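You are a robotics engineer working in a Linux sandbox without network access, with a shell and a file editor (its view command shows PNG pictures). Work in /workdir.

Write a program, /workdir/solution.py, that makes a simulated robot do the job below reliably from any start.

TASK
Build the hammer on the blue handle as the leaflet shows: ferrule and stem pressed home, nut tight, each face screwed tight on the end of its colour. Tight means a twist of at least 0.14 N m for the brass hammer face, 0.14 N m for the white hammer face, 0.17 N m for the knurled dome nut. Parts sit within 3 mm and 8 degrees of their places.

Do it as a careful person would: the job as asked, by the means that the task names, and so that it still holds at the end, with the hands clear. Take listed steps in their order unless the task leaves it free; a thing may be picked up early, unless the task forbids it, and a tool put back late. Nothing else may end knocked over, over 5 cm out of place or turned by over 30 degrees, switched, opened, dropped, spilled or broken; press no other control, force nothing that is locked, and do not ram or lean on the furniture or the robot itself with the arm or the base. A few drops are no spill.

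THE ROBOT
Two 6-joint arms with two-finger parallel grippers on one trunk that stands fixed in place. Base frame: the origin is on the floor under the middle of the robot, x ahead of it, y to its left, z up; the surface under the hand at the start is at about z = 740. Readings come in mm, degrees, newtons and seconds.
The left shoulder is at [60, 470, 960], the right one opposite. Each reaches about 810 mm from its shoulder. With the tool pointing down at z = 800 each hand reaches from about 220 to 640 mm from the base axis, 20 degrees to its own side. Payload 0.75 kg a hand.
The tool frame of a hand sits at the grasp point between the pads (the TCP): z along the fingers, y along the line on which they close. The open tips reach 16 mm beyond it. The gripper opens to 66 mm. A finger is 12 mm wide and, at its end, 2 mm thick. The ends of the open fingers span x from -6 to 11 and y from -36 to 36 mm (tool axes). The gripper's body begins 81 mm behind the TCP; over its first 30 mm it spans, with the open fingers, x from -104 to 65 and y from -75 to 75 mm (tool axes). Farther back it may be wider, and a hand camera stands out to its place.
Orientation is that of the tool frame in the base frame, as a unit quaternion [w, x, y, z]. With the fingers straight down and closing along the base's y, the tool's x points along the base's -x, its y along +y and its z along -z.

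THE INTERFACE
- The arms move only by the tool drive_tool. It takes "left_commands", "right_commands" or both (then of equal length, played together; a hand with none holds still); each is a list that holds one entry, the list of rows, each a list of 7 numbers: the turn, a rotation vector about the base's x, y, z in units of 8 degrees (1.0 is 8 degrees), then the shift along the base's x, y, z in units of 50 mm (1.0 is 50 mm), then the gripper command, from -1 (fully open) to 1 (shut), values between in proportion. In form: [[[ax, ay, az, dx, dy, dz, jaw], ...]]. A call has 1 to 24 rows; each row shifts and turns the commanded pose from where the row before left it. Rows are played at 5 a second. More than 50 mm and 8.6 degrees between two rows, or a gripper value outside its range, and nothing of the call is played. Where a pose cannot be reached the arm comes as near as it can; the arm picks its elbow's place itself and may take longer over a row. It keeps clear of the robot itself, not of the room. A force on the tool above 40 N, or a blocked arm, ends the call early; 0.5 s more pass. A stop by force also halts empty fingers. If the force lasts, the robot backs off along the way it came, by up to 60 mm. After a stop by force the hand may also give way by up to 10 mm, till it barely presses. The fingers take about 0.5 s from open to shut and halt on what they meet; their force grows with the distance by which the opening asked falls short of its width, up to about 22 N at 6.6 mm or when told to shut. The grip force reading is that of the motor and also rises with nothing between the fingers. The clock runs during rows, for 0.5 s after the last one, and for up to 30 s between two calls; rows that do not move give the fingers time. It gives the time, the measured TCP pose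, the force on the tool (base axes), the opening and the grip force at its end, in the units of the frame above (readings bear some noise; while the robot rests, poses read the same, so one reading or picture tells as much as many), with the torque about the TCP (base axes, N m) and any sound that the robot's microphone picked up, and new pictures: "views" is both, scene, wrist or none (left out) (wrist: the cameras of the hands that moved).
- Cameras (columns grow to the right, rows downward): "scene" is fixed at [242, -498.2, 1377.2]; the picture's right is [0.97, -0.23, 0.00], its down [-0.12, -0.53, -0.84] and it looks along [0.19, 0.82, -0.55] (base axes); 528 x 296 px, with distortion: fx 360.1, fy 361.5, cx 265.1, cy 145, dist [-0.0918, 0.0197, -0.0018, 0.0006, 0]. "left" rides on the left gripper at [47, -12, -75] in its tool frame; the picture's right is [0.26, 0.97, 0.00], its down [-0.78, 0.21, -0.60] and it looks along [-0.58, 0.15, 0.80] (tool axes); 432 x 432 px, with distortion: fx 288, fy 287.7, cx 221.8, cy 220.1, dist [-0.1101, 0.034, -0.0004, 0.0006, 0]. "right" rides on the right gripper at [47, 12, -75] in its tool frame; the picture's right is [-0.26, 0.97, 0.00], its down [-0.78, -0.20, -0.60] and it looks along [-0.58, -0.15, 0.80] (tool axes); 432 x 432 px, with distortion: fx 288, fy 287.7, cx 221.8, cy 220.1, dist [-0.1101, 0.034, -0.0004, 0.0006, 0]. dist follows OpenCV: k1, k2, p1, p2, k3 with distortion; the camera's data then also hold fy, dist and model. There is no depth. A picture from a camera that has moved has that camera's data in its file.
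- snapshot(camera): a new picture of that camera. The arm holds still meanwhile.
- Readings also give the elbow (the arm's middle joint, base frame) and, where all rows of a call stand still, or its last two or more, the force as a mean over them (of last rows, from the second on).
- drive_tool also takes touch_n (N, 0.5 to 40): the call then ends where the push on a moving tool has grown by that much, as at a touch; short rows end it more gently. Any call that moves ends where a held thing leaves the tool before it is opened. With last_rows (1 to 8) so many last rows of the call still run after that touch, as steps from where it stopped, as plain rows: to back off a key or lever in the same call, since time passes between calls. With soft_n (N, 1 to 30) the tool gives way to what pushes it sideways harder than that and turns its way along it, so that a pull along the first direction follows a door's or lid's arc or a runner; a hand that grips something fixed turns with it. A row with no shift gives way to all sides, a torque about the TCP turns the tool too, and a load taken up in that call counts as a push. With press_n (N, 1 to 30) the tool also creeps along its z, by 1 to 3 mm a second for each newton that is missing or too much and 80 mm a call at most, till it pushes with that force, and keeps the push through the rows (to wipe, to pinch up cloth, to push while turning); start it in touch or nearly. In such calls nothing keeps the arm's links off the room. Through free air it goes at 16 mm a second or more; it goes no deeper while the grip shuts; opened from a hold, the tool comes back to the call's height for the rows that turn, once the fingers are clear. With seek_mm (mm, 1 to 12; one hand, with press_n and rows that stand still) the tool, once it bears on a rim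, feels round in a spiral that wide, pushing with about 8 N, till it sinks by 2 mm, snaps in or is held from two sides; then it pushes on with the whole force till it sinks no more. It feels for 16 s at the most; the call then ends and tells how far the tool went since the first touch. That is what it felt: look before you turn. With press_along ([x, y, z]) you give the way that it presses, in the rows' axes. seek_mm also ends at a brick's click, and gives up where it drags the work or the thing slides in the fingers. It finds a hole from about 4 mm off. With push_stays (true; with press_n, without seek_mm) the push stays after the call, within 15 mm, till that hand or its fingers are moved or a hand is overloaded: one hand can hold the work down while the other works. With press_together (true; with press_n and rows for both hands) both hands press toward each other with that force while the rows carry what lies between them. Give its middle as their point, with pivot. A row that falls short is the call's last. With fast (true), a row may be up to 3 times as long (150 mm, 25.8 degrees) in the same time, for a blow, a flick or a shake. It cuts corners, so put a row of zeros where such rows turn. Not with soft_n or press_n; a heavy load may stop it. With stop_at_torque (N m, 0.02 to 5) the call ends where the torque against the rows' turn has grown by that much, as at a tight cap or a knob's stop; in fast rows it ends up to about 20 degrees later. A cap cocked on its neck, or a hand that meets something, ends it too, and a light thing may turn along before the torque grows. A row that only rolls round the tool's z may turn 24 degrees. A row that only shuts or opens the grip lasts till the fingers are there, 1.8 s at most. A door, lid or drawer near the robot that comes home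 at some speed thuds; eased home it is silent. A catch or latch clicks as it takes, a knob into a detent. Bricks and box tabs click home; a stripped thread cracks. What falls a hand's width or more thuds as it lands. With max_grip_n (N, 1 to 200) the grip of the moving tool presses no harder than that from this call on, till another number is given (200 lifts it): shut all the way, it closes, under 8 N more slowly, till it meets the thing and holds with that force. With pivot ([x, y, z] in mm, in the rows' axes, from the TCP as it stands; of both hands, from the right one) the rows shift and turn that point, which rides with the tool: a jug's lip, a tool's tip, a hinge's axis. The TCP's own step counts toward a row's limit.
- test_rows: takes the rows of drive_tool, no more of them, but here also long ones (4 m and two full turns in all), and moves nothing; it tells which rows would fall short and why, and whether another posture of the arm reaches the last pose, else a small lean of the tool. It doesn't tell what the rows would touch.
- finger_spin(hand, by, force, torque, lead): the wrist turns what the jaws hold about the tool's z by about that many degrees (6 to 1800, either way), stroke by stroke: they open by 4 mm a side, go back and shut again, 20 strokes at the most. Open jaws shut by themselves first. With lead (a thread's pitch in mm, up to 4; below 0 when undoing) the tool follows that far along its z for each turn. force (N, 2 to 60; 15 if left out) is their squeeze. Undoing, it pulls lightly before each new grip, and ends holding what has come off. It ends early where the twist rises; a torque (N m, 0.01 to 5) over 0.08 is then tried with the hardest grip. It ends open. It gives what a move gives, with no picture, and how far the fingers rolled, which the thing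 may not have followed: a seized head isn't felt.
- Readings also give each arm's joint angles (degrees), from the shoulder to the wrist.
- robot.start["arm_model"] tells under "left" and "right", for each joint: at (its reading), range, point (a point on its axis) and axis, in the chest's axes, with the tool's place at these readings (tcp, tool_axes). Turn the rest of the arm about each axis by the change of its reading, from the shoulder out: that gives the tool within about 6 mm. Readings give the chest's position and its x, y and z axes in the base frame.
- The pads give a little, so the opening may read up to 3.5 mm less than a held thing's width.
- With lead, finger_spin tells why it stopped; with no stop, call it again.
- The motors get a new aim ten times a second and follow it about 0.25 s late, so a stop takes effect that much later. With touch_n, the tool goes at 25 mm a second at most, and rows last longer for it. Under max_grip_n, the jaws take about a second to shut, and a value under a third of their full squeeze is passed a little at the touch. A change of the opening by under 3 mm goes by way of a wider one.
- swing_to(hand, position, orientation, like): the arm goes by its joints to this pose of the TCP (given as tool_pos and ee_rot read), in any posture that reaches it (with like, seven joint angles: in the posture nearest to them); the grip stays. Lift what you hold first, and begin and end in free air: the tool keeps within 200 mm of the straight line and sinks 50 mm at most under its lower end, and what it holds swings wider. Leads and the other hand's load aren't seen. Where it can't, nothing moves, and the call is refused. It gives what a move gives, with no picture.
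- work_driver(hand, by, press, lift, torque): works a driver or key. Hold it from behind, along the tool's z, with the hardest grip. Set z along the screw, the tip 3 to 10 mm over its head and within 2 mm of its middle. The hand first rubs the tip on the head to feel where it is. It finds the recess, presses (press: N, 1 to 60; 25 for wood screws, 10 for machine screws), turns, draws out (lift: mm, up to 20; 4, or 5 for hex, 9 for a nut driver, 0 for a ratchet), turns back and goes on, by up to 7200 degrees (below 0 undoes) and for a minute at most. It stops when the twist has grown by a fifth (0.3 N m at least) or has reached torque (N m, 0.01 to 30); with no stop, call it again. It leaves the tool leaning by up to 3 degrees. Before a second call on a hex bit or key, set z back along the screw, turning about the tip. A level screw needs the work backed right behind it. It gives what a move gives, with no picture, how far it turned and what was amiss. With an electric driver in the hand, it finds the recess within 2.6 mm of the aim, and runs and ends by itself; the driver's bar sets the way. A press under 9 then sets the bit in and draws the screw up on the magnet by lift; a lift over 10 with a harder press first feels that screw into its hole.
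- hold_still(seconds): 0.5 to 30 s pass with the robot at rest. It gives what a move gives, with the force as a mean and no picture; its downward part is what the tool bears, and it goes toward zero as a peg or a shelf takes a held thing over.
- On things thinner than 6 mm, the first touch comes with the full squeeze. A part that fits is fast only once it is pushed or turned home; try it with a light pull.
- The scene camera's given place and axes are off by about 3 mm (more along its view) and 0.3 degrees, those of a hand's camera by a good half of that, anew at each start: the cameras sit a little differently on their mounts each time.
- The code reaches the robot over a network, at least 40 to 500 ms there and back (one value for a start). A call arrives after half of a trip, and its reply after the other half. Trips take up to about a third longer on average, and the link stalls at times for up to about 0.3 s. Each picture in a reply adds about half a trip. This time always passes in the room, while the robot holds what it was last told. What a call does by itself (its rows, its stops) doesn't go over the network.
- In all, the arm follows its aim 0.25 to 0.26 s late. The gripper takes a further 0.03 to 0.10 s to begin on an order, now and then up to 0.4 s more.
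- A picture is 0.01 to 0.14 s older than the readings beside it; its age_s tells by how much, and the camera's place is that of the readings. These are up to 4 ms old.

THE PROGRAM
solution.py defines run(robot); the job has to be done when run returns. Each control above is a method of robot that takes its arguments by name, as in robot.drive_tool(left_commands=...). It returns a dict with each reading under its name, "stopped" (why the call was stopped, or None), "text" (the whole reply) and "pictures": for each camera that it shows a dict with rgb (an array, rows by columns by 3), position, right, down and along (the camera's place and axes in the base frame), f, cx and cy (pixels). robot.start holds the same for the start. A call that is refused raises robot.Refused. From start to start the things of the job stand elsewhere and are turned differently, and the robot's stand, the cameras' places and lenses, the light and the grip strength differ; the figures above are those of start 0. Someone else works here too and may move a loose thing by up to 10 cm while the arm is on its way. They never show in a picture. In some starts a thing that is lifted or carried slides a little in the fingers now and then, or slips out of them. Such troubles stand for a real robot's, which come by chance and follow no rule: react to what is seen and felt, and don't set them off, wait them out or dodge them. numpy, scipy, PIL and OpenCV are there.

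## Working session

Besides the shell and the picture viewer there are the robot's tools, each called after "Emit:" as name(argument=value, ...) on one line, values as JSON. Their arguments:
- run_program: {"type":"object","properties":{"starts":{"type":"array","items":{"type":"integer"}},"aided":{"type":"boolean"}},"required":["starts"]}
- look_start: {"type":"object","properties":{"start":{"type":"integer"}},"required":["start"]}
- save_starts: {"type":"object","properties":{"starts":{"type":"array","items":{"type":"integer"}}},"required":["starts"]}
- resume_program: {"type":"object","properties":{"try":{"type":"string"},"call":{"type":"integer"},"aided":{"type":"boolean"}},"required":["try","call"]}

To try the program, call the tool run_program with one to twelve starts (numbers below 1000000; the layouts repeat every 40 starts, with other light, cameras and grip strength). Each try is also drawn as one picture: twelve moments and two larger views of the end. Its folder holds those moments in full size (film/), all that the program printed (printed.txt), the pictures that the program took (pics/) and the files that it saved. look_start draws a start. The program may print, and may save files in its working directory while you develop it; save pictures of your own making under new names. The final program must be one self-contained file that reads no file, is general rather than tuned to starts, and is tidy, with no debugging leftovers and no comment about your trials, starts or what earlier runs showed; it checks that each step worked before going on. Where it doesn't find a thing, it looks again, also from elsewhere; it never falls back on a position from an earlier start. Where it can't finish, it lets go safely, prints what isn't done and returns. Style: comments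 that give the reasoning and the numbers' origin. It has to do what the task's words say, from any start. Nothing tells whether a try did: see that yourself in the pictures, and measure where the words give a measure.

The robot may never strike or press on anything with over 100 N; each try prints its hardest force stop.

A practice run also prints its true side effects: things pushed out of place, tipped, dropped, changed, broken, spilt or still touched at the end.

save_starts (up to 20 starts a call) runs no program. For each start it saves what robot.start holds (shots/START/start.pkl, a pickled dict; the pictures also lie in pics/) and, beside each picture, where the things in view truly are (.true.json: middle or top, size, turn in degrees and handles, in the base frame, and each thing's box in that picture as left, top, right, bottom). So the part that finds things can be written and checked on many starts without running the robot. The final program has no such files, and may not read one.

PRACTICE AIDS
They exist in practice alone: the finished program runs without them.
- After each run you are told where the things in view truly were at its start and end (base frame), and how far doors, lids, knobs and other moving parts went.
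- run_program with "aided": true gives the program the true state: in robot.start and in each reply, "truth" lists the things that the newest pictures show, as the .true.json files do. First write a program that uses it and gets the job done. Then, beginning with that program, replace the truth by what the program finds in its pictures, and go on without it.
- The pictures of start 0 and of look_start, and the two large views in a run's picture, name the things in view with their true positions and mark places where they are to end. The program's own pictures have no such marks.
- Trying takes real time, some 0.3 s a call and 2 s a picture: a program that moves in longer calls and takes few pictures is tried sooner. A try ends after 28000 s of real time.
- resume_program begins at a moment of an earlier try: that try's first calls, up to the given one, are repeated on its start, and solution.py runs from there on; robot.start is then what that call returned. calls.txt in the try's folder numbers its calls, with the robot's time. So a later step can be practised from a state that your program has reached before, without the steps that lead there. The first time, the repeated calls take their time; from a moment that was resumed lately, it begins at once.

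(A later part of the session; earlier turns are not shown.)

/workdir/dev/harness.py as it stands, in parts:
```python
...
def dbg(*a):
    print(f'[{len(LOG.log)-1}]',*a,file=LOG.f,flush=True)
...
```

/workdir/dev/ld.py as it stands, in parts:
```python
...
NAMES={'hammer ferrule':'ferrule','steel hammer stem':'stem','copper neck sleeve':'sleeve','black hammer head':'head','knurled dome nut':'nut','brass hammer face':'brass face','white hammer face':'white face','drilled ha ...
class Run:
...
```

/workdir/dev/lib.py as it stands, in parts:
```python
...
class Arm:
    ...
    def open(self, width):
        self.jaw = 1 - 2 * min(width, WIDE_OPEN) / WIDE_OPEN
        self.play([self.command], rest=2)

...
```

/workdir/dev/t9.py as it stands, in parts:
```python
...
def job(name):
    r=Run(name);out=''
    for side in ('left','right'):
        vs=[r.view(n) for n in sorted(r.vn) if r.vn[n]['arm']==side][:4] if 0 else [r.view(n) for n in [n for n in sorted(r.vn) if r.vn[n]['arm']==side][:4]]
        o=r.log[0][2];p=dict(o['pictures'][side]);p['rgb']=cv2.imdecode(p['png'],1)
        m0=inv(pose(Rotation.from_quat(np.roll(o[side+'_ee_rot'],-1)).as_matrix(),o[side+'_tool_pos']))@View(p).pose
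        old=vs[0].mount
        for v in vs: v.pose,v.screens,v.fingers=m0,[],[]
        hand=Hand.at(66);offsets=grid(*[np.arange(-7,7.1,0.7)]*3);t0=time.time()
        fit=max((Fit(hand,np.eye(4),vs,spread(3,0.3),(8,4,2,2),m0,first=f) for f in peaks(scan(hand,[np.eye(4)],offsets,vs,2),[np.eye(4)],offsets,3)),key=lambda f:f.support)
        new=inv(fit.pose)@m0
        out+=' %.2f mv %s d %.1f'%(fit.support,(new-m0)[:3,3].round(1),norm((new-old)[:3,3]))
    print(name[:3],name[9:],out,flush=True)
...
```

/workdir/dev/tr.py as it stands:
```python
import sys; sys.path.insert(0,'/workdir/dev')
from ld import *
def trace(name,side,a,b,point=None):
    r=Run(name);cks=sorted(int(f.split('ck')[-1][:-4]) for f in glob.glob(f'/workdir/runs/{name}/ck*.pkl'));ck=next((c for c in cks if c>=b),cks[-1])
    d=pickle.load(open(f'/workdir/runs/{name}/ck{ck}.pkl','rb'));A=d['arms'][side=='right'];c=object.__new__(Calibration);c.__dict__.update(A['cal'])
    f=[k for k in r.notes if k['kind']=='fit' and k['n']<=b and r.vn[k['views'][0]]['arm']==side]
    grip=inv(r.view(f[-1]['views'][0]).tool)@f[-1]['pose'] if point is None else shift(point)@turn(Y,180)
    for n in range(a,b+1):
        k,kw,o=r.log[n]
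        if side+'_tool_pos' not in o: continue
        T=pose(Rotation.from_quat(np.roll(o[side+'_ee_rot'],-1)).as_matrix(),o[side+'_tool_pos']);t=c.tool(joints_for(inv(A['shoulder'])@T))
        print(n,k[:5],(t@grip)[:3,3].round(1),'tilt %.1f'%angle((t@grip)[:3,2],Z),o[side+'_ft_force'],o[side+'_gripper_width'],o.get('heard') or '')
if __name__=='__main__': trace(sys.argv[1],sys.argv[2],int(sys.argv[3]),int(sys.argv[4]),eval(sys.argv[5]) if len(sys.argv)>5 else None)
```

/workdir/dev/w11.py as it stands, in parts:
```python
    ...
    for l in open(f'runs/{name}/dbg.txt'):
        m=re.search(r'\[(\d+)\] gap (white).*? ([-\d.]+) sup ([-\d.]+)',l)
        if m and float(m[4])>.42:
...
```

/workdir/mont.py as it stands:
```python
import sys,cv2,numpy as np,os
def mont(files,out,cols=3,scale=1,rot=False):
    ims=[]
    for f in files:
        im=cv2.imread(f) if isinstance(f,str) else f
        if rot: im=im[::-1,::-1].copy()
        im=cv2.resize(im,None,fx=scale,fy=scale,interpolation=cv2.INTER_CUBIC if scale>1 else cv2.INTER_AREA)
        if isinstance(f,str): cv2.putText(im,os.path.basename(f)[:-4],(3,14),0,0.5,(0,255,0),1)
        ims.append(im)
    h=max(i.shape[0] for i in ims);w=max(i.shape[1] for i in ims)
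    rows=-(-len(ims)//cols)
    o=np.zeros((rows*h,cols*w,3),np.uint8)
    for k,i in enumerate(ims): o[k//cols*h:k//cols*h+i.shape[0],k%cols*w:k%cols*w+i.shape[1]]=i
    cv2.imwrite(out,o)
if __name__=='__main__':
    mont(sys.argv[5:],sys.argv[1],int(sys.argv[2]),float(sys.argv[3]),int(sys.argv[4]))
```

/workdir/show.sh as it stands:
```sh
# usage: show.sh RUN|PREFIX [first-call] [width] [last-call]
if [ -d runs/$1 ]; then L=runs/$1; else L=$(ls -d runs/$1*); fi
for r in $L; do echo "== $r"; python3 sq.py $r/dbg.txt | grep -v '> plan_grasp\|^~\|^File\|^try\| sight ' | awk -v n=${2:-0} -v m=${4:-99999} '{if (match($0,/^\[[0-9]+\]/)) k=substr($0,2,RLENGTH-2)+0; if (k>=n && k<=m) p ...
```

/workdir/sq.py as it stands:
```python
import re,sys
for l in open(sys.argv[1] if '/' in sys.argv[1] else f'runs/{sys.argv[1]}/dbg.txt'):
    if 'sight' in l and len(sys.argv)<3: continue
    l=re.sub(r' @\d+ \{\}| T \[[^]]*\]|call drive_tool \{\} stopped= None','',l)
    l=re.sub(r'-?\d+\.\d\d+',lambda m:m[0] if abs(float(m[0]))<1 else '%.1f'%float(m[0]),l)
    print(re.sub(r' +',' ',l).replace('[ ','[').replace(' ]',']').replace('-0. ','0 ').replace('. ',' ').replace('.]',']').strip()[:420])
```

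Emit:
run_program(starts=[26,57,71,0,5,6,12,14,30], aided=true)

```text
start 26: the program ran to its end; ended at 1703 s after 1007 calls; force stops 0; side effects: none; picture: runs/054_start26/film.png
truly, at the start (base frame, mm): copper neck sleeve middle [354.0, 154.0, 771.0], turned -175.0 degrees; black hammer head middle [527.0, -80.0, 775.0], turned 111.0 degrees; hammer ferrule middle [444.0, 233.0, 760.0], turned 46.0 degrees; steel hammer stem middle [545.0, 258.0, 806.0], turned -151.0 degrees; knurled dome nut middle [399.0, 131.0, 763.0], turned 10.0 degrees; brass hammer face middle [575.0, 6.0, 763.0], turned -73.0 degrees; white hammer face middle [480.0, 153.0, 763.0], turned 98.0 degrees; drilled hammer handle middle [485.0, 55.0, 833.0], turned -90.0 degrees; steel holding block middle [485.0, 55.0, 772.0], turned -90.0 degrees; hammer parts board middle [475.0, 55.0, 761.0], turned -90.0 degrees; orange tin lid middle [400.0, -248.0, 747.0], turned -90.0 degrees; orange tin lid middle [490.0, -248.0, 747.0], turned -90.0 degrees; small wax tin middle [400.0, -335.0, 758.0], turned -90.0 degrees; hammer leaflet middle [721.0, 45.0, 875.0], turned -91.0 degrees; yellow duster middle [443.0, 487.0, 761.0], its own corners [[488.0, 379.0, 741.0], [482.0, 458.0, 741.0], [391.0, 576.0, 743.0], [441.0, 396.0, 750.0]], 19% lying open; small wax tin middle [490.0, -335.0, 758.0], turned -90.0 degrees
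truly, at the end (base frame, mm): copper neck sleeve middle [483.0, 55.0, 928.0], turned -58.0 degrees; black hammer head middle [483.0, 55.0, 958.0], turned 95.0 degrees; hammer ferrule middle [484.0, 55.0, 901.0], turned 122.0 degrees; steel hammer stem middle [484.0, 55.0, 929.0], turned -112.0 degrees; knurled dome nut middle [484.0, 55.0, 980.0], turned 20.0 degrees; brass hammer face middle [484.0, 22.0, 958.0], turned -179.0 degrees; white hammer face middle [483.0, 88.0, 958.0], turned 1.0 degrees; polish bottle middle [490.0, -415.0, 783.0], turned -90.0 degrees; small wax tin middle [490.0, -335.0, 758.0], turned -90.0 degrees; small wax tin middle [400.0, -335.0, 758.0], turned -90.0 degrees; yellow duster middle [443.0, 487.0, 761.0], its own corners [[488.0, 379.0, 741.0], [482.0, 458.0, 741.0], [391.0, 576.0, 743.0], [441.0, 396.0, 750.0]], 19% lying open; orange tin lid middle [490.0, -248.0, 747.0], turned -90.0 degrees; brown polish stand middle [590.0, -356.0, 755.0], turned -90.0 degrees; orange tin lid middle [400.0, -248.0, 747.0], turned -90.0 degrees; pink cloth middle [686.0, 434.0, 764.0], its own corners [[691.0, 541.0, 741.0], [680.0, 447.0, 741.0], [624.0, 396.0, 782.0], [670.0, 500.0, 751.0]], 23% lying open; drilled hammer handle middle [484.0, 55.0, 833.0], turned -88.0 degrees
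The hammer is built.
calls 1008 real 2400 cpu 114 rss 381

start 57: the program ran to its end; ended at 1276 s after 865 calls; force stops 0; side effects: none; picture: runs/054_start57/film.png
truly, at the start (base frame, mm): copper neck sleeve middle [454.0, 277.0, 771.0], turned 46.0 degrees; black hammer head middle [527.0, -80.0, 775.0], turned 103.0 degrees; hammer ferrule middle [540.0, 173.0, 760.0], turned 36.0 degrees; steel hammer stem middle [352.0, 202.0, 806.0], turned -92.0 degrees; knurled dome nut middle [398.0, 11.0, 763.0], turned 44.0 degrees; brass hammer face middle [430.0, -193.0, 751.0], turned -102.0 degrees; white hammer face middle [418.0, -39.0, 763.0], turned -148.0 degrees; drilled hammer handle middle [485.0, 55.0, 833.0], turned -90.0 degrees; steel holding block middle [485.0, 55.0, 772.0], turned -90.0 degrees; hammer parts board middle [475.0, 55.0, 761.0], turned -90.0 degrees; orange tin lid middle [400.0, -248.0, 747.0], turned -90.0 degrees; orange tin lid middle [490.0, -248.0, 747.0], turned -90.0 degrees; small wax tin middle [400.0, -335.0, 758.0], turned -90.0 degrees; yellow duster middle [443.0, 487.0, 761.0], its own corners [[488.0, 379.0, 741.0], [482.0, 458.0, 741.0], [391.0, 576.0, 743.0], [441.0, 396.0, 750.0]], 19% lying open; small wax tin middle [490.0, -335.0, 758.0], turned -90.0 degrees; polish bottle middle [400.0, -415.0, 783.0], turned -90.0 degrees
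truly, at the end (base frame, mm): copper neck sleeve middle [484.0, 54.0, 928.0], turned -90.0 degrees; black hammer head middle [484.0, 54.0, 958.0], turned 87.0 degrees; hammer ferrule middle [485.0, 54.0, 901.0], turned 43.0 degrees; steel hammer stem middle [485.0, 54.0, 929.0], turned 141.0 degrees; knurled dome nut middle [485.0, 54.0, 980.0], turned -69.0 degrees; brass hammer face middle [484.0, 21.0, 958.0], turned 0.0 degrees; white hammer face middle [484.0, 88.0, 958.0], turned -1.0 degrees; polish bottle middle [490.0, -415.0, 783.0], turned -90.0 degrees; polish bottle middle [400.0, -415.0, 783.0], turned -90.0 degrees; small wax tin middle [490.0, -335.0, 758.0], turned -90.0 degrees; small wax tin middle [400.0, -335.0, 758.0], turned -90.0 degrees; yellow duster middle [443.0, 487.0, 761.0], its own corners [[488.0, 379.0, 741.0], [482.0, 458.0, 741.0], [391.0, 576.0, 743.0], [441.0, 396.0, 750.0]], 19% lying open; orange tin lid middle [490.0, -248.0, 747.0], turned -90.0 degrees; orange tin lid middle [400.0, -248.0, 747.0], turned -90.0 degrees; brown polish stand middle [590.0, -356.0, 755.0], turned -90.0 degrees; pink cloth middle [686.0, 434.0, 764.0], its own corners [[691.0, 541.0, 741.0], [680.0, 447.0, 741.0], [624.0, 396.0, 782.0], [670.0, 500.0, 751.0]], 23% lying open
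The hammer is built.
calls 866 real 1780 cpu 102 rss 371

start 71: the program ran to its end; ended at 1983 s after 1151 calls; force stops 0; side effects: none; picture: runs/054_start71/film.png
truly, at the start (base frame, mm): copper neck sleeve middle [314.0, -12.0, 751.0], turned -86.0 degrees; black hammer head middle [527.0, -80.0, 775.0], turned 106.0 degrees; hammer ferrule middle [371.0, -69.0, 760.0], turned -134.0 degrees; steel hammer stem middle [466.0, -54.0, 806.0], turned -96.0 degrees; knurled dome nut middle [413.0, 98.0, 763.0], turned 66.0 degrees; brass hammer face middle [485.0, 172.0, 763.0], turned 176.0 degrees; white hammer face middle [397.0, -2.0, 763.0], turned -131.0 degrees; drilled hammer handle middle [485.0, 55.0, 833.0], turned -90.0 degrees; steel holding block middle [485.0, 55.0, 772.0], turned -90.0 degrees; hammer parts board middle [475.0, 55.0, 761.0], turned -90.0 degrees; orange tin lid middle [400.0, -248.0, 747.0], turned -90.0 degrees; small wax tin middle [400.0, -335.0, 758.0], turned -90.0 degrees; orange tin lid middle [490.0, -248.0, 747.0], turned -90.0 degrees
truly, at the end (base frame, mm): copper neck sleeve middle [485.0, 55.0, 928.0], turned -34.0 degrees; black hammer head middle [485.0, 55.0, 958.0], turned 87.0 degrees; hammer ferrule middle [486.0, 55.0, 901.0], turned -89.0 degrees; steel hammer stem middle [486.0, 55.0, 929.0], turned -95.0 degrees; knurled dome nut middle [486.0, 55.0, 980.0], turned -95.0 degrees; brass hammer face middle [485.0, 22.0, 958.0], turned -180.0 degrees; white hammer face middle [485.0, 88.0, 958.0], turned 180.0 degrees; polish bottle middle [490.0, -415.0, 783.0], turned -90.0 degrees; polish bottle middle [400.0, -415.0, 783.0], turned -90.0 degrees; small wax tin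 middle [490.0, -335.0, 758.0], turned -90.0 degrees; small wax tin middle [400.0, -335.0, 758.0], turned -90.0 degrees; yellow duster middle [442.0, 487.0, 761.0], its own corners [[488.0, 379.0, 741.0], [482.0, 458.0, 741.0], [391.0, 576.0, 743.0], [441.0, 396.0, 750.0]], 19% lying open; orange tin lid middle [490.0, -248.0, 747.0], turned -90.0 degrees; orange tin lid middle [400.0, -248.0, 747.0], turned -90.0 degrees; brown polish stand middle [590.0, -356.0, 755.0], turned -90.0 degrees; pink cloth middle [686.0, 434.0, 764.0], its own corners [[691.0, 541.0, 741.0], [680.0, 448.0, 741.0], [623.0, 396.0, 782.0], [669.0, 501.0, 751.0]], 23% lying open
Trouble: stopped in row 8 (right hand): the held thing left the tool; the commanded pose is now the measured one
The hammer is built.
calls 1152 real 2613 cpu 165 rss 336

start 0: the program ran to its end; ended at 1570 s after 900 calls; force stops 0; side effects: none; picture: runs/054_start0/film.png
truly, at the start (base frame, mm): copper neck sleeve middle [576.0, 296.0, 771.0], turned -90.0 degrees; black hammer head middle [527.0, 20.0, 775.0], turned 107.0 degrees; hammer ferrule middle [368.0, 256.0, 760.0], turned 151.0 degrees; steel hammer stem middle [400.0, 416.0, 792.0], turned 1.0 degrees; knurled dome nut middle [457.0, 253.0, 763.0], turned -106.0 degrees; brass hammer face middle [370.0, 327.0, 763.0], turned 31.0 degrees; white hammer face middle [455.0, -12.0, 763.0], turned -172.0 degrees; drilled hammer handle middle [485.0, 155.0, 833.0], turned -90.0 degrees; orange tin lid middle [400.0, -148.0, 747.0], turned -90.0 degrees; steel holding block middle [485.0, 155.0, 772.0], turned -90.0 degrees; hammer parts board middle [475.0, 155.0, 761.0], turned -90.0 degrees; orange tin lid middle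 [490.0, -148.0, 747.0], turned -90.0 degrees; small wax tin middle [400.0, -235.0, 758.0], turned -90.0 degrees; polish bottle middle [400.0, -315.0, 783.0], turned -90.0 degrees; yellow duster middle [442.0, 587.0, 761.0], its own corners [[488.0, 479.0, 741.0], [482.0, 558.0, 741.0], [391.0, 676.0, 743.0], [440.0, 496.0, 750.0]], 19% lying open
truly, at the end (base frame, mm): copper neck sleeve middle [483.0, 155.0, 928.0], turned -95.0 degrees; black hammer head middle [483.0, 154.0, 958.0], turned 91.0 degrees; hammer ferrule middle [483.0, 155.0, 901.0], turned 150.0 degrees; steel hammer stem middle [483.0, 155.0, 929.0], turned -19.0 degrees; knurled dome nut middle [483.0, 155.0, 980.0], turned -168.0 degrees; brass hammer face middle [483.0, 121.0, 958.0], turned 179.0 degrees; white hammer face middle [483.0, 188.0, 958.0], turned -1.0 degrees; polish bottle middle [490.0, -315.0, 783.0], turned -90.0 degrees; drilled hammer handle middle [483.0, 155.0, 833.0], turned -92.0 degrees; small wax tin middle [490.0, -235.0, 758.0], turned -90.0 degrees; steel holding block middle [484.0, 155.0, 772.0], turned -90.0 degrees; brown polish stand middle [590.0, -256.0, 755.0], turned -90.0 degrees; yellow duster middle [442.0, 587.0, 761.0], its own corners [[488.0, 479.0, 741.0], [482.0, 558.0, 741.0], [391.0, 676.0, 743.0], [440.0, 496.0, 750.0]], 19% lying open; hammer parts board middle [475.0, 155.0, 761.0], turned -90.0 degrees; orange tin lid middle [490.0, -148.0, 747.0], turned -90.0 degrees; orange t-shirt middle [555.0, -594.0, 752.0], its own corners (two of the hem, then the upper outer ends) [[361.0, -591.0, 745.0], [358.0, -604.0, 765.0], [509.0, -676.0, 759.0], [504.0, -514.0, 759.0]], the middle of its top edge [665.0, -608.0, 759.0], 37% lying open
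Trouble: stopped in row 8 (right hand): the held thing left the tool; the commanded pose is now the measured one
Trouble: stopped in row 8 (left hand): the held thing left the tool; the commanded pose is now the measured one
The hammer is built.
calls 901 real 2054 cpu 189 rss 360

start 5: the program ran to its end; ended at 2466 s after 819 calls; force stops 0; side effects: hammer nut on the floor; picture: runs/054_start5/film.png
truly, at the start (base frame, mm): copper neck sleeve middle [416.0, 152.0, 771.0], turned 45.0 degrees; black hammer head middle [477.0, -80.0, 775.0], turned 107.0 degrees; hammer ferrule middle [313.0, -84.0, 760.0], turned 36.0 degrees; steel hammer stem middle [526.0, 42.0, 806.0], turned -83.0 degrees; knurled dome nut middle [351.0, -174.0, 763.0], turned 155.0 degrees; brass hammer face middle [348.0, -8.0, 763.0], turned -144.0 degrees; white hammer face middle [408.0, -51.0, 763.0], turned -88.0 degrees; drilled hammer handle middle [435.0, 55.0, 833.0], turned -90.0 degrees; orange tin lid middle [350.0, -248.0, 747.0], turned -90.0 degrees; orange tin lid middle [440.0, -248.0, 747.0], turned -90.0 degrees; small wax tin middle [350.0, -335.0, 758.0], turned -90.0 degrees; small wax tin middle [440.0, -335.0, 758.0], turned -90.0 degrees; steel holding block middle [435.0, 55.0, 772.0], turned -90.0 degrees; polish bottle middle [350.0, -415.0, 783.0], turned -90.0 degrees; polish bottle middle [440.0, -415.0, 783.0], turned -90.0 degrees; hammer parts board middle [425.0, 55.0, 761.0], turned -90.0 degrees
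truly, at the end (base frame, mm): copper neck sleeve middle [435.0, 55.0, 928.0], turned 90.0 degrees; black hammer head middle [435.0, 56.0, 958.0], turned -23.0 degrees; hammer ferrule middle [436.0, 56.0, 901.0], turned 44.0 degrees; steel hammer stem middle [436.0, 56.0, 929.0], turned -101.0 degrees; brass hammer face middle [347.0, -9.0, 763.0], turned -147.0 degrees; white hammer face middle [408.0, -51.0, 763.0], turned -88.0 degrees; polish bottle middle [440.0, -415.0, 783.0], turned -90.0 degrees; polish bottle middle [350.0, -415.0, 783.0], turned -90.0 degrees; small wax tin middle [440.0, -335.0, 758.0], turned -90.0 degrees; brown polish stand middle [540.0, -356.0, 755.0], turned -90.0 degrees; small wax tin middle [350.0, -335.0, 758.0], turned -90.0 degrees; orange tin lid middle [440.0, -248.0, 747.0], turned -90.0 degrees; pink cloth middle [636.0, 434.0, 764.0], its own corners [[641.0, 541.0, 741.0], [630.0, 447.0, 741.0], [574.0, 396.0, 782.0], [620.0, 500.0, 751.0]], 23% lying open; orange tin lid middle [350.0, -248.0, 747.0], turned -90.0 degrees; drilled hammer handle middle [436.0, 56.0, 833.0], turned -90.0 degrees; square wooden tray middle [730.0, -355.0, 757.0], turned -90.0 degrees
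Trouble: the left hand shut to 26 mm on the stem
Trouble: stopped in row 14 (left hand): the held thing left the tool; the commanded pose is now the measured one
Trouble: the nut is nowhere to be seen
Trouble: the nut is not seen on the hammer
Trouble: the nut is nowhere to be seen
Trouble: the nut is not seen on the hammer
Trouble: the nut is nowhere to be seen
Trouble: the nut is not seen on the hammer
Trouble: the nut is nowhere to be seen
Trouble: the nut is no longer in the left hand
Trouble: the nut is not seen on the hammer
Trouble: the nut is nowhere to be seen
Trouble: the nut is not seen on the hammer
Not done: nut, brass face, white face.
calls 820 real 2677 cpu 1030 rss 429

start 6: the program ran to its end; ended at 1235 s after 740 calls; force stops 0; side effects: none; picture: runs/054_start6/film.png
truly, at the start (base frame, mm): copper neck sleeve middle [393.0, 356.0, 771.0], turned -52.0 degrees; black hammer head middle [477.0, 20.0, 775.0], turned 99.0 degrees; hammer ferrule middle [326.0, 203.0, 760.0], turned -170.0 degrees; steel hammer stem middle [303.0, 302.0, 806.0], turned 76.0 degrees; knurled dome nut middle [438.0, -121.0, 749.0], turned 4.0 degrees; brass hammer face middle [328.0, 74.0, 763.0], turned 16.0 degrees; white hammer face middle [410.0, 13.0, 763.0], turned 33.0 degrees; drilled hammer handle middle [435.0, 155.0, 833.0], turned -90.0 degrees; orange tin lid middle [350.0, -148.0, 747.0], turned -90.0 degrees; orange tin lid middle [440.0, -159.0, 747.0], turned -99.0 degrees; steel holding block middle [435.0, 155.0, 772.0], turned -90.0 degrees; small wax tin middle [350.0, -235.0, 758.0], turned -90.0 degrees; small wax tin middle [440.0, -235.0, 758.0], turned -90.0 degrees; hammer parts board middle [425.0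, 155.0, 761.0], turned -90.0 degrees; polish bottle middle [350.0, -315.0, 783.0], turned -90.0 degrees; polish bottle middle [440.0, -315.0, 783.0], turned -90.0 degrees
truly, at the end (base frame, mm): copper neck sleeve middle [433.0, 155.0, 928.0], turned -71.0 degrees; black hammer head middle [433.0, 155.0, 958.0], turned 94.0 degrees; hammer ferrule middle [434.0, 155.0, 901.0], turned -173.0 degrees; steel hammer stem middle [434.0, 155.0, 929.0], turned 55.0 degrees; knurled dome nut middle [434.0, 154.0, 980.0], turned -109.0 degrees; brass hammer face middle [433.0, 121.0, 958.0], turned 0.0 degrees; white hammer face middle [433.0, 188.0, 958.0], turned 180.0 degrees; polish bottle middle [440.0, -315.0, 783.0], turned -90.0 degrees; polish bottle middle [350.0, -315.0, 783.0], turned -90.0 degrees; drilled hammer handle middle [433.0, 155.0, 833.0], turned -93.0 degrees; small wax tin middle [440.0, -235.0, 758.0], turned -90.0 degrees; brown polish stand middle [540.0, -256.0, 755.0], turned -90.0 degrees; small wax tin middle [350.0, -235.0, 758.0], turned -90.0 degrees; steel holding block middle [434.0, 155.0, 772.0], turned -90.0 degrees; hammer leaflet middle [675.0, 162.0, 875.0], turned -91.0 degrees; hammer parts board middle [425.0, 155.0, 761.0], turned -90.0 degrees
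Trouble: the white face cannot be put on as it lies in the left hand
The hammer is built.
calls 741 real 1636 cpu 127 rss 397

start 12: the program ran to its end; ended at 1594 s after 1010 calls; force stops 0; side effects: none; picture: runs/054_start12/film.png
truly, at the start (base frame, mm): copper neck sleeve middle [427.0, 279.0, 771.0], turned -84.0 degrees; black hammer head middle [477.0, -80.0, 775.0], turned 111.0 degrees; hammer ferrule middle [309.0, 244.0, 760.0], turned 12.0 degrees; steel hammer stem middle [531.0, 101.0, 806.0], turned -43.0 degrees; knurled dome nut middle [333.0, -197.0, 751.0], turned -46.0 degrees; brass hammer face middle [394.0, 212.0, 763.0], turned 52.0 degrees; white hammer face middle [363.0, 69.0, 763.0], turned -99.0 degrees; drilled hammer handle middle [435.0, 55.0, 833.0], turned -90.0 degrees; steel holding block middle [435.0, 55.0, 772.0], turned -90.0 degrees; hammer parts board middle [425.0, 55.0, 761.0], turned -90.0 degrees; orange tin lid middle [350.0, -248.0, 747.0], turned -90.0 degrees; orange tin lid middle [440.0, -248.0, 747.0], turned -90.0 degrees; small wax tin middle [350.0, -335.0, 758.0], turned -90.0 degrees; small wax tin middle [440.0, -335.0, 758.0], turned -90.0 degrees
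truly, at the end (base frame, mm): copper neck sleeve middle [433.0, 56.0, 928.0], turned 106.0 degrees; black hammer head middle [433.0, 56.0, 958.0], turned 97.0 degrees; hammer ferrule middle [434.0, 56.0, 901.0], turned 51.0 degrees; steel hammer stem middle [434.0, 56.0, 929.0], turned -60.0 degrees; knurled dome nut middle [434.0, 56.0, 980.0], turned -26.0 degrees; brass hammer face middle [433.0, 23.0, 958.0], turned 0.0 degrees; white hammer face middle [433.0, 90.0, 958.0], turned 0.0 degrees; polish bottle middle [440.0, -415.0, 783.0], turned -90.0 degrees; polish bottle middle [350.0, -415.0, 783.0], turned -90.0 degrees; small wax tin middle [440.0, -335.0, 758.0], turned -90.0 degrees; brown polish stand middle [540.0, -356.0, 755.0], turned -90.0 degrees; small wax tin middle [350.0, -335.0, 758.0], turned -90.0 degrees; yellow duster middle [393.0, 487.0, 761.0], its own corners [[438.0, 379.0, 741.0], [432.0, 458.0, 741.0], [341.0, 576.0, 743.0], [391.0, 396.0, 750.0]], 19% lying open; orange tin lid middle [440.0, -248.0, 747.0], turned -90.0 degrees; pink cloth middle [636.0, 434.0, 764.0], its own corners [[641.0, 541.0, 741.0], [630.0, 447.0, 741.0], [574.0, 396.0, 782.0], [620.0, 500.0, 751.0]], 23% lying open; orange tin lid middle [350.0, -248.0, 747.0], turned -90.0 degrees
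The hammer is built.
calls 1011 real 2342 cpu 163 rss 416

start 14: the program ran to its end; ended at 1443 s after 915 calls; force stops 0; side effects: none; picture: runs/054_start14/film.png
truly, at the start (base frame, mm): copper neck sleeve middle [390.0, 262.0, 771.0], turned -95.0 degrees; black hammer head middle [527.0, -80.0, 775.0], turned 101.0 degrees; hammer ferrule middle [481.0, 307.0, 748.0], turned -41.0 degrees; steel hammer stem middle [470.0, 196.0, 806.0], turned 99.0 degrees; knurled dome nut middle [398.0, 15.0, 763.0], turned -17.0 degrees; brass hammer face middle [360.0, 86.0, 763.0], turned 119.0 degrees; white hammer face middle [377.0, -129.0, 763.0], turned -64.0 degrees; drilled hammer handle middle [485.0, 55.0, 833.0], turned -90.0 degrees; steel holding block middle [485.0, 55.0, 772.0], turned -90.0 degrees; hammer parts board middle [475.0, 55.0, 761.0], turned -90.0 degrees; yellow duster middle [442.0, 487.0, 761.0], its own corners [[488.0, 379.0, 741.0], [482.0, 458.0, 741.0], [391.0, 576.0, 743.0], [441.0, 396.0, 750.0]], 19% lying open; orange tin lid middle [400.0, -248.0, 747.0], turned -90.0 degrees; orange tin lid middle [490.0, -248.0, 747.0], turned -90.0 degrees
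truly, at the end (base frame, mm): copper neck sleeve middle [484.0, 56.0, 928.0], turned 147.0 degrees; black hammer head middle [484.0, 56.0, 958.0], turned 95.0 degrees; hammer ferrule middle [484.0, 56.0, 901.0], turned -172.0 degrees; steel hammer stem middle [484.0, 56.0, 929.0], turned 24.0 degrees; knurled dome nut middle [484.0, 56.0, 980.0], turned -137.0 degrees; brass hammer face middle [483.0, 23.0, 958.0], turned 180.0 degrees; white hammer face middle [484.0, 89.0, 958.0], turned 179.0 degrees; polish bottle middle [490.0, -415.0, 783.0], turned -90.0 degrees; small wax tin middle [490.0, -335.0, 758.0], turned -90.0 degrees; yellow duster middle [442.0, 487.0, 761.0], its own corners [[488.0, 379.0, 741.0], [482.0, 458.0, 741.0], [391.0, 576.0, 743.0], [441.0, 396.0, 750.0]], 19% lying open; orange tin lid middle [490.0, -248.0, 747.0], turned -90.0 degrees; brown polish stand middle [590.0, -356.0, 755.0], turned -90.0 degrees; orange tin lid middle [400.0, -248.0, 747.0], turned -90.0 degrees; pink cloth middle [686.0, 434.0, 764.0], its own corners [[691.0, 541.0, 741.0], [680.0, 448.0, 741.0], [623.0, 396.0, 782.0], [669.0, 501.0, 751.0]], 23% lying open; drilled hammer handle middle [484.0, 56.0, 833.0], turned -84.0 degrees
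Trouble: the head is no longer in the right hand
The hammer is built.
calls 916 real 1930 cpu 114 rss 332

start 30: the program ran to its end; ended at 1503 s after 928 calls; force stops 0; side effects: none; picture: runs/054_start30/film.png
truly, at the start (base frame, mm): copper neck sleeve middle [326.0, 302.0, 759.0], turned 87.0 degrees; black hammer head middle [477.0, -80.0, 775.0], turned 106.0 degrees; hammer ferrule middle [523.0, 188.0, 760.0], turned -112.0 degrees; steel hammer stem middle [377.0, 334.0, 792.0], turned 35.0 degrees; knurled dome nut middle [397.0, -199.0, 751.0], turned 171.0 degrees; brass hammer face middle [322.0, -81.0, 763.0], turned 175.0 degrees; white hammer face middle [308.0, -194.0, 751.0], turned 46.0 degrees; drilled hammer handle middle [435.0, 55.0, 833.0], turned -90.0 degrees; orange tin lid middle [350.0, -248.0, 747.0], turned -90.0 degrees; orange tin lid middle [440.0, -248.0, 747.0], turned -90.0 degrees; small wax tin middle [350.0, -335.0, 758.0], turned -90.0 degrees; steel holding block middle [435.0, 55.0, 772.0], turned -90.0 degrees; small wax tin middle [440.0, -335.0, 758.0], turned -90.0 degrees; hammer parts board middle [425.0, 55.0, 761.0], turned -90.0 degrees; polish bottle middle [350.0, -415.0, 783.0], turned -90.0 degrees; polish bottle middle [440.0, -415.0, 783.0], turned -90.0 degrees
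truly, at the end (base frame, mm): copper neck sleeve middle [435.0, 55.0, 928.0], turned -20.0 degrees; black hammer head middle [435.0, 55.0, 958.0], turned -83.0 degrees; hammer ferrule middle [434.0, 55.0, 901.0], turned -153.0 degrees; steel hammer stem middle [434.0, 55.0, 929.0], turned 136.0 degrees; knurled dome nut middle [434.0, 55.0, 980.0], turned -171.0 degrees; brass hammer face middle [434.0, 21.0, 958.0], turned 180.0 degrees; white hammer face middle [435.0, 88.0, 958.0], turned 180.0 degrees; polish bottle middle [440.0, -415.0, 783.0], turned -90.0 degrees; polish bottle middle [350.0, -415.0, 783.0], turned -90.0 degrees; small wax tin middle [440.0, -335.0, 758.0], turned -90.0 degrees; brown polish stand middle [540.0, -356.0, 755.0], turned -90.0 degrees; small wax tin middle [350.0, -335.0, 758.0], turned -90.0 degrees; yellow duster middle [393.0, 487.0, 761.0], its own corners [[438.0, 379.0, 741.0], [432.0, 458.0, 741.0], [341.0, 576.0, 743.0], [391.0, 396.0, 750.0]], 19% lying open; orange tin lid middle [440.0, -248.0, 747.0], turned -90.0 degrees; orange tin lid middle [350.0, -248.0, 747.0], turned -90.0 degrees; pink cloth middle [636.0, 434.0, 764.0], its own corners [[641.0, 541.0, 741.0], [630.0, 447.0, 741.0], [574.0, 396.0, 782.0], [620.0, 500.0, 751.0]], 23% lying open
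Trouble: the head does not go on
Trouble: the head does not go on
The hammer is built.
calls 929 real 1964 cpu 115 rss 343
```

```bash
cd /workdir && grep -n "TROUBLE\|DONE\|FAILED" runs/054_start5/dbg.txt | cut -c1-220 | head -20
```

```text
35:[53] DONE
81:[76] DONE ferrule
88:[91] TROUBLE the left hand shut to 26 mm on the stem @ slide_on fetch pick take
123:[138] DONE stem
155:[181] DONE sleeve
181:[208] DONE head
204:[242] TROUBLE stopped in row 14 (left hand): the held thing left the tool; the commanded pose is now the measured one @ screw_on travel follow play
253:[329] TROUBLE the nut is nowhere to be seen @ screw_on fetch pick locate
264:[339] TROUBLE the nut is not seen on the hammer @ screw_on is_home
318:[436] TROUBLE the nut is nowhere to be seen @ screw_on fetch pick locate
329:[445] TROUBLE the nut is not seen on the hammer @ screw_on is_home
388:[547] TROUBLE the nut is nowhere to be seen @ screw_on fetch pick locate
399:[555] TROUBLE the nut is not seen on the hammer @ screw_on is_home
458:[656] TROUBLE the nut is nowhere to be seen @ screw_on fetch pick locate
478:[685] TROUBLE the nut is no longer in the left hand @ screw_on run_down regrip regrip open play
489:[702] TROUBLE the nut is not seen on the hammer @ screw_on is_home
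548:[807] TROUBLE the nut is nowhere to be seen @ screw_on fetch pick locate
559:[816] TROUBLE the nut is not seen on the hammer @ screw_on is_home
561:[816] FAILED nut
```

View /workdir/runs/054_start30/film.png

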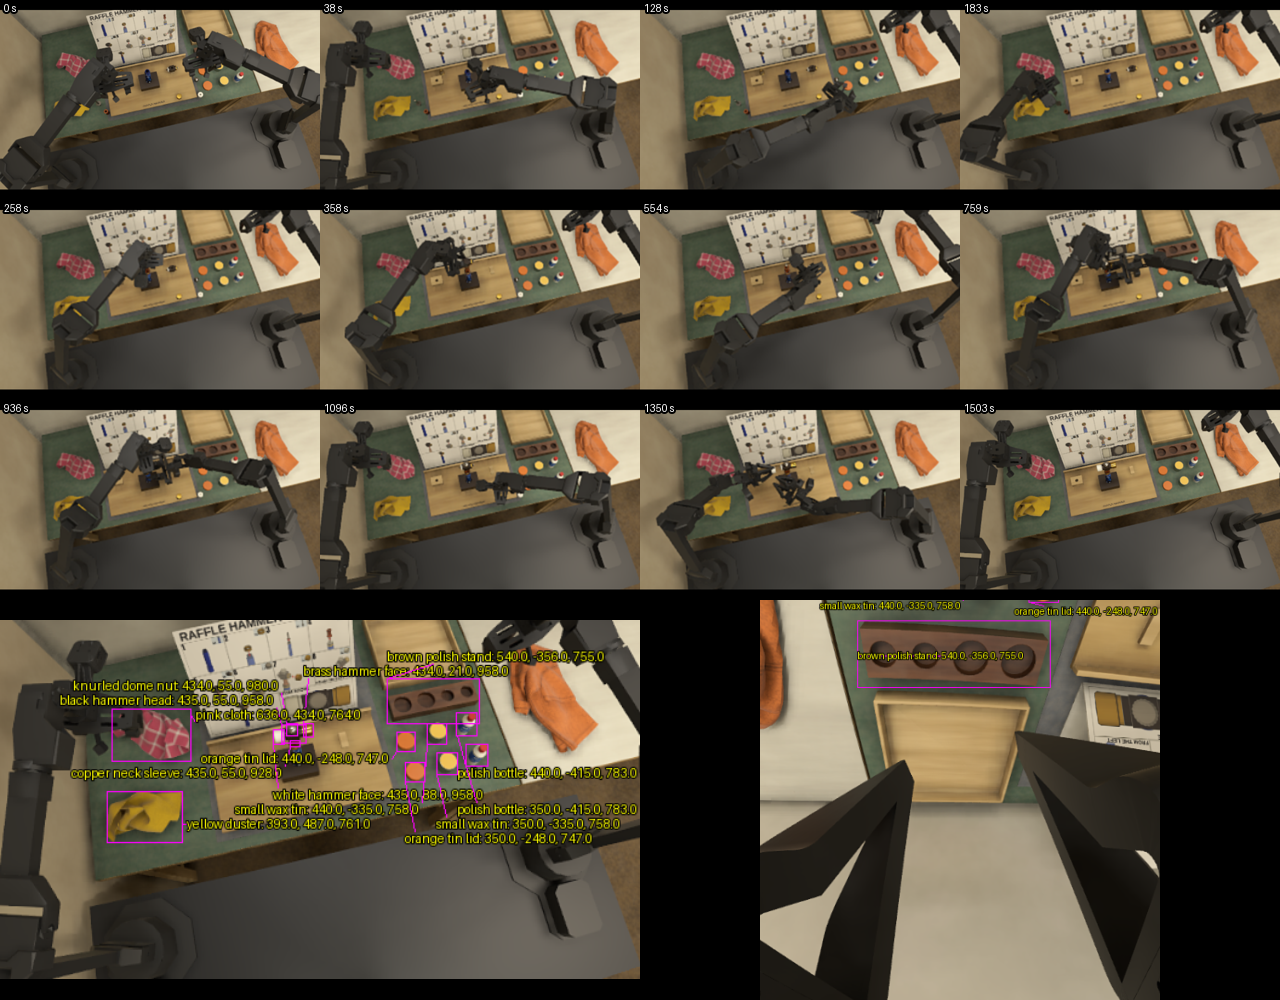

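```bash
cd /workdir && bash show.sh 054_start5 76 200 110; bash show.sh 054_start5 208 200 262; python3 dev/tr.py 054_start5 left 232 243; python3 - <<'E'
import sys;sys.path.insert(0,'/workdir/dev')
from ld import *
r=Run('054_start5')
k,kw,o=r.log[242];print(np.array(kw['left_commands'][0]));print(o['text'])
E
```

```text
== runs/054_start5
[76] hammer l 229 0.46 [-0.07 -0.14 -0.13] [-1.4 0.75 203.4] TRUTH head [42 -135 21] t
[76] gap ferrule 0.4 sup 0.80 ang 85 ferrule [0 0 147] tilt 0 yaw 45.0
[76] DONE ferrule
[76] checkpoint 76
[76] > locate stem t 212
[76] < plan_grasp 2.5 left pitch 30 open 28
[79] > take left stem t 220
[91] TROUBLE the left hand shut to 26 mm on the stem @ slide_on fetch pick take
[91] checkpoint 91
[93] > locate stem t 242
[108] match NEAR stem 0.71 [91 -14 51] 2 e 2.0 t 0/0
[108] match stem 0.76 [91 -14 52] 3 e 1.6 t 0/0
[108] match stem 0.71 [91 -14 51] 2 e 2.0 t 0/0
[108] match stem 0.75 [91 -14 52] 3 e 1.5 t 0/0
[108] > look_closely t 276
== runs/054_start5
[208] hammer r 552 0.67 [-0.58 -0.31 -1.1] [-0.41 0.91 203.9] TRUTH head [0 1 204] tilt
[208] gap head 1.1 sup 0.74 ang 78 head [0 1 204] tilt 90 yaw 23.0
[208] DONE head
[208] checkpoint 208
[208] > locate nut t 500
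[208] < plan_grasp 4.0 right pitch 20 open 42
[211] seen nut 87 0.84 [-0.1 -0.1 -0.1]
[211] > take right nut t 506
[218] inhand right at [3.6 -0.28 12.3] pitch 18.4 w 22.4 56 0.91 centre [-84.3 -228.3 55.0] tilt 1.5 TRUTH nut [-84 -228 55] tilt 1 yaw 154.0
[218] > put_down right t 516
[220] inhand right at [3.7 -0.37 12.5] pitch 18.4 w 22.4 58 0.8 centre [-84.9 -6.7 48.0] tilt 0.8 TRUTH nut [-85 -6 48] tilt 1 yaw 46.0
[224] > locate nut t 530
[224] < plan_grasp 1.0 left pitch 10 open 42
[229] seen nut 64 0.61 [-1.7 3.4 -0.3]
[229] seen brass face 115 0.81 [0.9 0.2 0.9]
[229] > take left nut t 545
[239] inhand left at [3.1 0.34 13.0] pitch 9.9 w 23.0 53 0.78 centre [-87.6 4.3 52.5] tilt 0.4 TRUTH nut [-87 4 53] tilt 1 yaw 47.0
[240] call drive_tool {} stopped= stopped in row 14 (left hand): the held thing left the tool; the commanded pose is now the measured one heard: thud, thud, thud | stopped in row 14 (left hand): the h
[242] TROUBLE stopped in row 14 (left hand): the held thing left the tool; the commanded pose is now the measured one @ screw_on travel follow play
[242] checkpoint 242
[246] > locate nut t 570
[261] match NEAR nut -0.03 [-83 7 11] 5 e 898.5 t 22/0
[261] > look_closely t 601
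232 drive [-88.6  -0.3   2.6] tilt 0.3 [-2.0, 3.0, 0.0] 41.9 
233 drive [-87.   -1.1   2.8] tilt 0.6 [-0.3, -0.8, 0.6] 41.9 
234 drive [-86.9  -1.8   2. ] tilt 0.9 [2.9, -5.9, 0.2] 41.9 
235 drive [-87.9   0.2  -0.5] tilt 0.8 [3.2, -6.0, 1.3] 41.9 
236 drive [-88.8   1.7  -0.6] tilt 0.4 [3.0, -4.4, 0.6] 41.9 
237 drive [-88.1   3.6  -0.6] tilt 0.1 [2.8, -4.4, 0.9] 23.0 
238 drive [-87.6   4.4  43.5] tilt 0.4 [-0.4, 0.9, -5.9] 23.0 
240 drive [-83.8 -82.  156.3] tilt 18.3 [2.2, -5.7, 2.6] 0.0 thud, thud, thud
241 swing [-85.1 -80.1 155.3] tilt 17.6 [-4.1, 9.2, -2.6] 0.0 
242 swing [-85.  -80.2 155.5] tilt 17.6 [-4.1, 9.1, -3.3] 0.0 
243 swing [-86.  -78.6 155.3] tilt 17.3 [-2.9, 6.9, -2.7] 0.0 Traceback (most recent call last):
  File "<stdin>", line 4, in <module>
KeyError: 'left_commands'
```

```bash
cd /workdir && python3 - <<'E'
import sys;sys.path.insert(0,'/workdir/dev')
from ld import *
r=Run('054_start5')
k,kw,o=r.log[240];rows=np.array(kw['left_commands'][0]);print(np.c_[np.cumsum(rows[:,3:6],0)*50+(-87.6,4.4,43.5),rows[:,:3]*8].round(0));print(o['text'].split('\n')[-3:])
E
grep -h "left the tool\|no longer in" runs/05[0-4]_*/dbg.txt | grep TROUBLE | cut -c1-200 | sed 's/the commanded pose is now the measured one//' | awk -F'@' '{print $2}' | sort | uniq -c | sort -rn; grep -l "on the floor" runs/*/*.txt | head
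```

```text
[[-110.  -27.   30.    2.    1.   -0.]
 [-112.  -37.   38.   -1.    0.    6.]
 [-108.  -45.   62.   -3.   -0.    7.]
 [-105.  -50.   72.   -2.    1.    7.]
 [-103.  -54.   82.   -2.    1.    7.]
 [-100.  -58.   93.   -2.    1.    7.]
 [ -98.  -62.  103.   -2.    1.    7.]
 [ -97.  -66.  114.   -2.    1.    7.]
 [ -95.  -69.  124.   -2.    1.    7.]
 [ -93.  -72.  135.   -2.    1.    7.]
 [ -92.  -75.  146.   -2.    1.    6.]
 [ -91.  -78.  157.   -2.    1.    6.]
 [ -90.  -80.  168.   -2.    1.    6.]
 [ -89.  -82.  179.   -2.    1.    6.]
 [ -88.  -84.  190.   -2.    1.    6.]
 [ -88.  -85.  201.   -2.    1.    6.]
 [ -87.  -86.  212.   -2.    1.    6.]]
['chest axes: [[1.0, 0.0, 0.0], [0.0, 1.0, 0.0], [0.0, 0.0, 1.0]]', 'heard: thud, thud, thud', 'stopped in row 14 (left hand): the held thing left the tool; the commanded pose is now the measured one']
      9  screw_on tighten regrip regrip open play
      7  screw_on fetch pick glide follow play
      6  slide_on fetch pick glide follow play
      4  screw_on travel follow play
      2  slide_on fetch put_down travel follow play
      2  slide_on bring travel follow play
      2  screw_on run_down regrip regrip open play
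      1  screw_on start_thread first_turn follow play
      1  screw_on square_up regrip regrip open play
```

```bash
cd /workdir && cat > dev/t13.py <<'E'
import sys,re,os;sys.path.insert(0,'/workdir/dev')
from ld import *
for f in sorted(glob.glob('/workdir/runs/0[45]*/dbg.txt')):
    name=f.split('/')[-2]
    if name<sys.argv[1] or not os.path.exists(f.replace('dbg.txt','log.pkl')): continue
    L=open(f).read().split('\n')
    ev=[(int(re.search(r'\[(\d+)\]',l).group(1)),'left' if '(left hand)' in l else 'right') for l in L if 'call drive_tool' in l and 'left the tool' in l]
    if not ev: continue
    r=Run(name)
    H=next(np.array(t['centre'])+(10,0,-7) for _,_,o in r.log for t in o.get('truth') or [] if t['name']=='hammer parts board')
    for n,side in ev:
        fits=[k for k in r.notes if k['kind']=='load' and k['n']<=n]
        takes=[l for l in L if '> take' in l and int(re.search(r'\[(\d+)\]',l).group(1))<=n and side in l]
        if not takes: continue
        part=re.search(r'take \w+ (.*) t ',takes[-1]).group(1)
        o=r.log[n][2];p=np.array(o[side+'_tool_pos'])-H
        end=next((np.array(t['centre'])-H for _,_,o in r.log[n+5:] for t in o.get('truth') or [] if NAMES.get(t['name'])==part),None)
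        print(name,n,part,side,p.round(),'->',end if end is None else end.round(),None if end is None else round(norm((end-p)[:2])),o.get('heard'))
E
python3 dev/t13.py 047
```

```text
047_start24 226 nut left [-87.  36.  65.] -> [-86.  33.   9.] 3 None
049_start18 350 head right [ 19. -21. 281.] -> [ 91. -90.  14.] 99 None
049_start24 422 brass face left [-218. -215.  244.] -> [-182. -267.   -5.] 63 thud
051_start18 460 nut left [-18. -11. 237.] -> [  0.  -1. 227.] 20 None
051_start18 669 nut left [ -1.  -8. 255.] -> [ -1.   0. 226.] 8 None
051_start21 183 head left [ -50. -139.  315.] -> [ -43. -149.   13.] 12 None
051_start21 483 brass face right [ -50. -113.   59.] -> [ -51. -112.    9.] 2 None
051_start24 227 head right [103. -55. 312.] -> [ 20. -95.  14.] 92 None
051_start27 160 head left [-108.  -37.   61.] -> [-107.  -34.   13.] 3 None
051_start36 1012 nut left [ 17.  16. 268.] -> [ 81. -27.  12.] 77 None
051_start7 524 brass face right [-133.  -78.  194.] -> [-130.  -53.    9.] 25 None
052_start23 152 head right [  37. -144.   64.] -> [  34. -139.   21.] 6 None
052_start34 250 nut left [-108. -186.   44.] -> [-106. -211.    9.] 25 None
052_start39 142 head right [-104.  -23.  110.] -> [-43. -89.  14.] 90 None
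052_start39 276 head right [ -54. -113.   64.] -> [-55. -90.  14.] 23 None
052_start8 506 brass face right [  24. -160.  124.] -> [   6. -133.   14.] 32 None
053_start17 1287 brass face right [ -15. -200.   65.] -> [ -19. -202.    9.] 4 None
053_start26 628 nut left [  1.   5. 253.] -> [  3.  -2. 228.] 7 None
053_start26 741 nut left [  1.   2. 250.] -> [  1.   2. 226.] 0 None
053_start26 839 nut left [  0.  12. 245.] -> [ 10.  -3. 226.] 18 None
053_start26 850 nut left [ 10.   3. 250.] -> [ 10.  -4. 226.] 7 None
053_start31 1230 brass face left [-35. 125.  66.] -> [-27. 113.   9.] 14 None
053_start31 1620 brass face left [-33. 127.  67.] -> [-34. 124.   9.] 3 None
053_start32 454 brass face right [ -55. -176.   78.] -> [ -40. -280.   -5.] 105 None
054_start0 151 head right [ -87. -135.   62.] -> [   5. -161.   13.] 96 None
054_start0 544 brass face left [-112.  161.   62.] -> [-117.  168.    9.] 8 None
054_start5 240 nut left [-93. -84. 175.] -> [ 312. -276. -745.] 448 thud, thud, thud
054_start71 213 head right [  40. -142.   64.] -> [  39. -151.   20.] 9 None
```

```bash
cd /workdir && python3 dev/tr.py 054_start5 left 78 92 "(3.5,0,16.1)"; grep -n "stem" runs/054_start5/dbg.txt | head -12 | cut -c1-150; grep -n "TROUBLE\|DONE" runs/054_start30/dbg.txt runs/054_start6/dbg.txt runs/054_start14/dbg.txt | cut -c1-200 | grep -B1 TROUBLE; sed -n '/^def still_there/,/^def /p;/^def search_near/,/^def /p' src/*.py
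```

```text
78 drive [ 98.1  36.3 116.5] tilt 29.6 [-12.5, 6.4, 1.4] 27.8 
80 drive [ 95.6  16.7 103.3] tilt 30.5 [-14.5, 9.4, 0.7] 27.8 
81 drive [ 95.6  16.6 103.5] tilt 30.5 [3.0, -1.2, -0.9] 27.8 
82 drive [ 93.2  18.5 102.3] tilt 29.9 [-6.6, 2.5, -1.9] 27.8 
83 drive [ 91.5 -17.1  42.5] tilt 31.1 [-13.5, 9.2, 1.9] 27.8 
84 drive [ 91.8 -16.8  42.4] tilt 30.9 [-6.1, 5.0, 0.9] 27.8 
85 drive [ 91.5 -18.4  41.6] tilt 30.9 [8.2, -4.9, -0.3] 27.8 
86 drive [ 90.1 -15.4  38.7] tilt 30.0 [-6.6, 4.6, 0.5] 27.8 
87 drive [ 89.5 -17.8  39.2] tilt 30.5 [5.9, -5.2, 1.0] 27.8 
88 drive [ 89.3 -17.4  38. ] tilt 30.3 [2.0, -1.5, -0.2] 27.8 
89 drive [ 89.7 -17.4  37.5] tilt 30.4 [11.1, -6.2, -0.4] 25.6 
90 drive [ 87.9 -16.   35.9] tilt 30.0 [-7.6, 5.3, -1.4] 27.5 
91 drive [ 98.6  35.6 117.2] tilt 29.6 [16.2, -8.7, -2.4] 27.5 
92 swing [ 98.2  35.2 117.7] tilt 29.8 [-9.5, 5.1, -1.4] 27.5 
20:[39] match  stem 0.76 [ 91. -13.  54.] 6 e 1.7 t 0/0
22:[39] match  stem 0.76 [ 91. -13.  54.] 6 e 1.8 t 0/0
23:[39] match  stem 0.76 [ 91. -13.  54.] 6 e 1.7 t 0/0
28:[45] match NEAR stem 0.78 [ 91. -13.  52.] 5 e 0.5 t 0/0
37:[53] > plan_grasp stem t 160
39:[53] > plan_grasp stem t 160
83:[76] > locate stem t 212
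84:[76] > plan_grasp stem t 212
87:[79] > take left stem t 220
88:[91] TROUBLE the left hand shut to 26 mm on the stem @ slide_on fetch pick take
90:[93] > locate stem t 242
97:[108] match NEAR stem 0.71 [ 91. -14.  51.] 2 e 2.0 t 0/0
runs/054_start30/dbg.txt:113:[117] DONE sleeve
runs/054_start30/dbg.txt:137:[178] TROUBLE the head does not go on @ slide_on lower pass_ledge
runs/054_start30/dbg.txt:145:[217] TROUBLE the head does not go on @ slide_on lower pass_ledge
--
runs/054_start6/dbg.txt:304:[559] DONE brass face
runs/054_start6/dbg.txt:330:[601] TROUBLE the white face cannot be put on as it lies in the left hand @ screw_on start_thread bring seat_for
--
runs/054_start14/dbg.txt:110:[120] DONE sleeve
runs/054_start14/dbg.txt:118:[137] TROUBLE the head is no longer in the right hand @ slide_on fetch pick glide follow play
def search_near(shape, start, views, covariance, pivot=None):
    """A fit that first scans round the start, twice as far as the covariance suggests."""
    offsets = grid(*[np.linspace(-2, 2, 1 + 2 * int(2 * d)) * d * (d >= 0.5) for d in np.sqrt(np.diag(covariance)[:3])])
    offsets = offsets @ (start if pivot is None else pivot)[:3, :3].T
    starts = [start, *peaks(scan(shape, [start], offsets, views), [start], offsets, 3)]
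    return max((Fit(shape, start, views, covariance, (4, 3, 2, 2), pivot, first=first) for first in starts),
               key=lambda fit: fit.support)


def spread(mm, degrees):
def still_there(cell, part, view):
    """Corrects the part's place by the picture. Tells whether it and its neighbours lie as they were thought to."""
    before, missing, view = apply(part.pose, part.middle), cell.missing, copy(view)
    screens = view.screens + cell.screens()
    for other in cell.loose:
        view.screens = screens + cell.loose_solids([other])
        fit = search_near(other.shape, other.pose, [view], spread((2.5, 2.5, 0.3), (0.5, 0.5, 3)),
                          shift(apply(other.pose, other.middle)))
        if fit.count > 50 and fit.support < (0.42 if other is part else 0.25):
            cell.forget(other)
        elif other is part:
            part.pose = fit.pose
    return cell.missing == missing and norm(apply(part.pose, part.middle) - before) < 4


def survey(cell):
```

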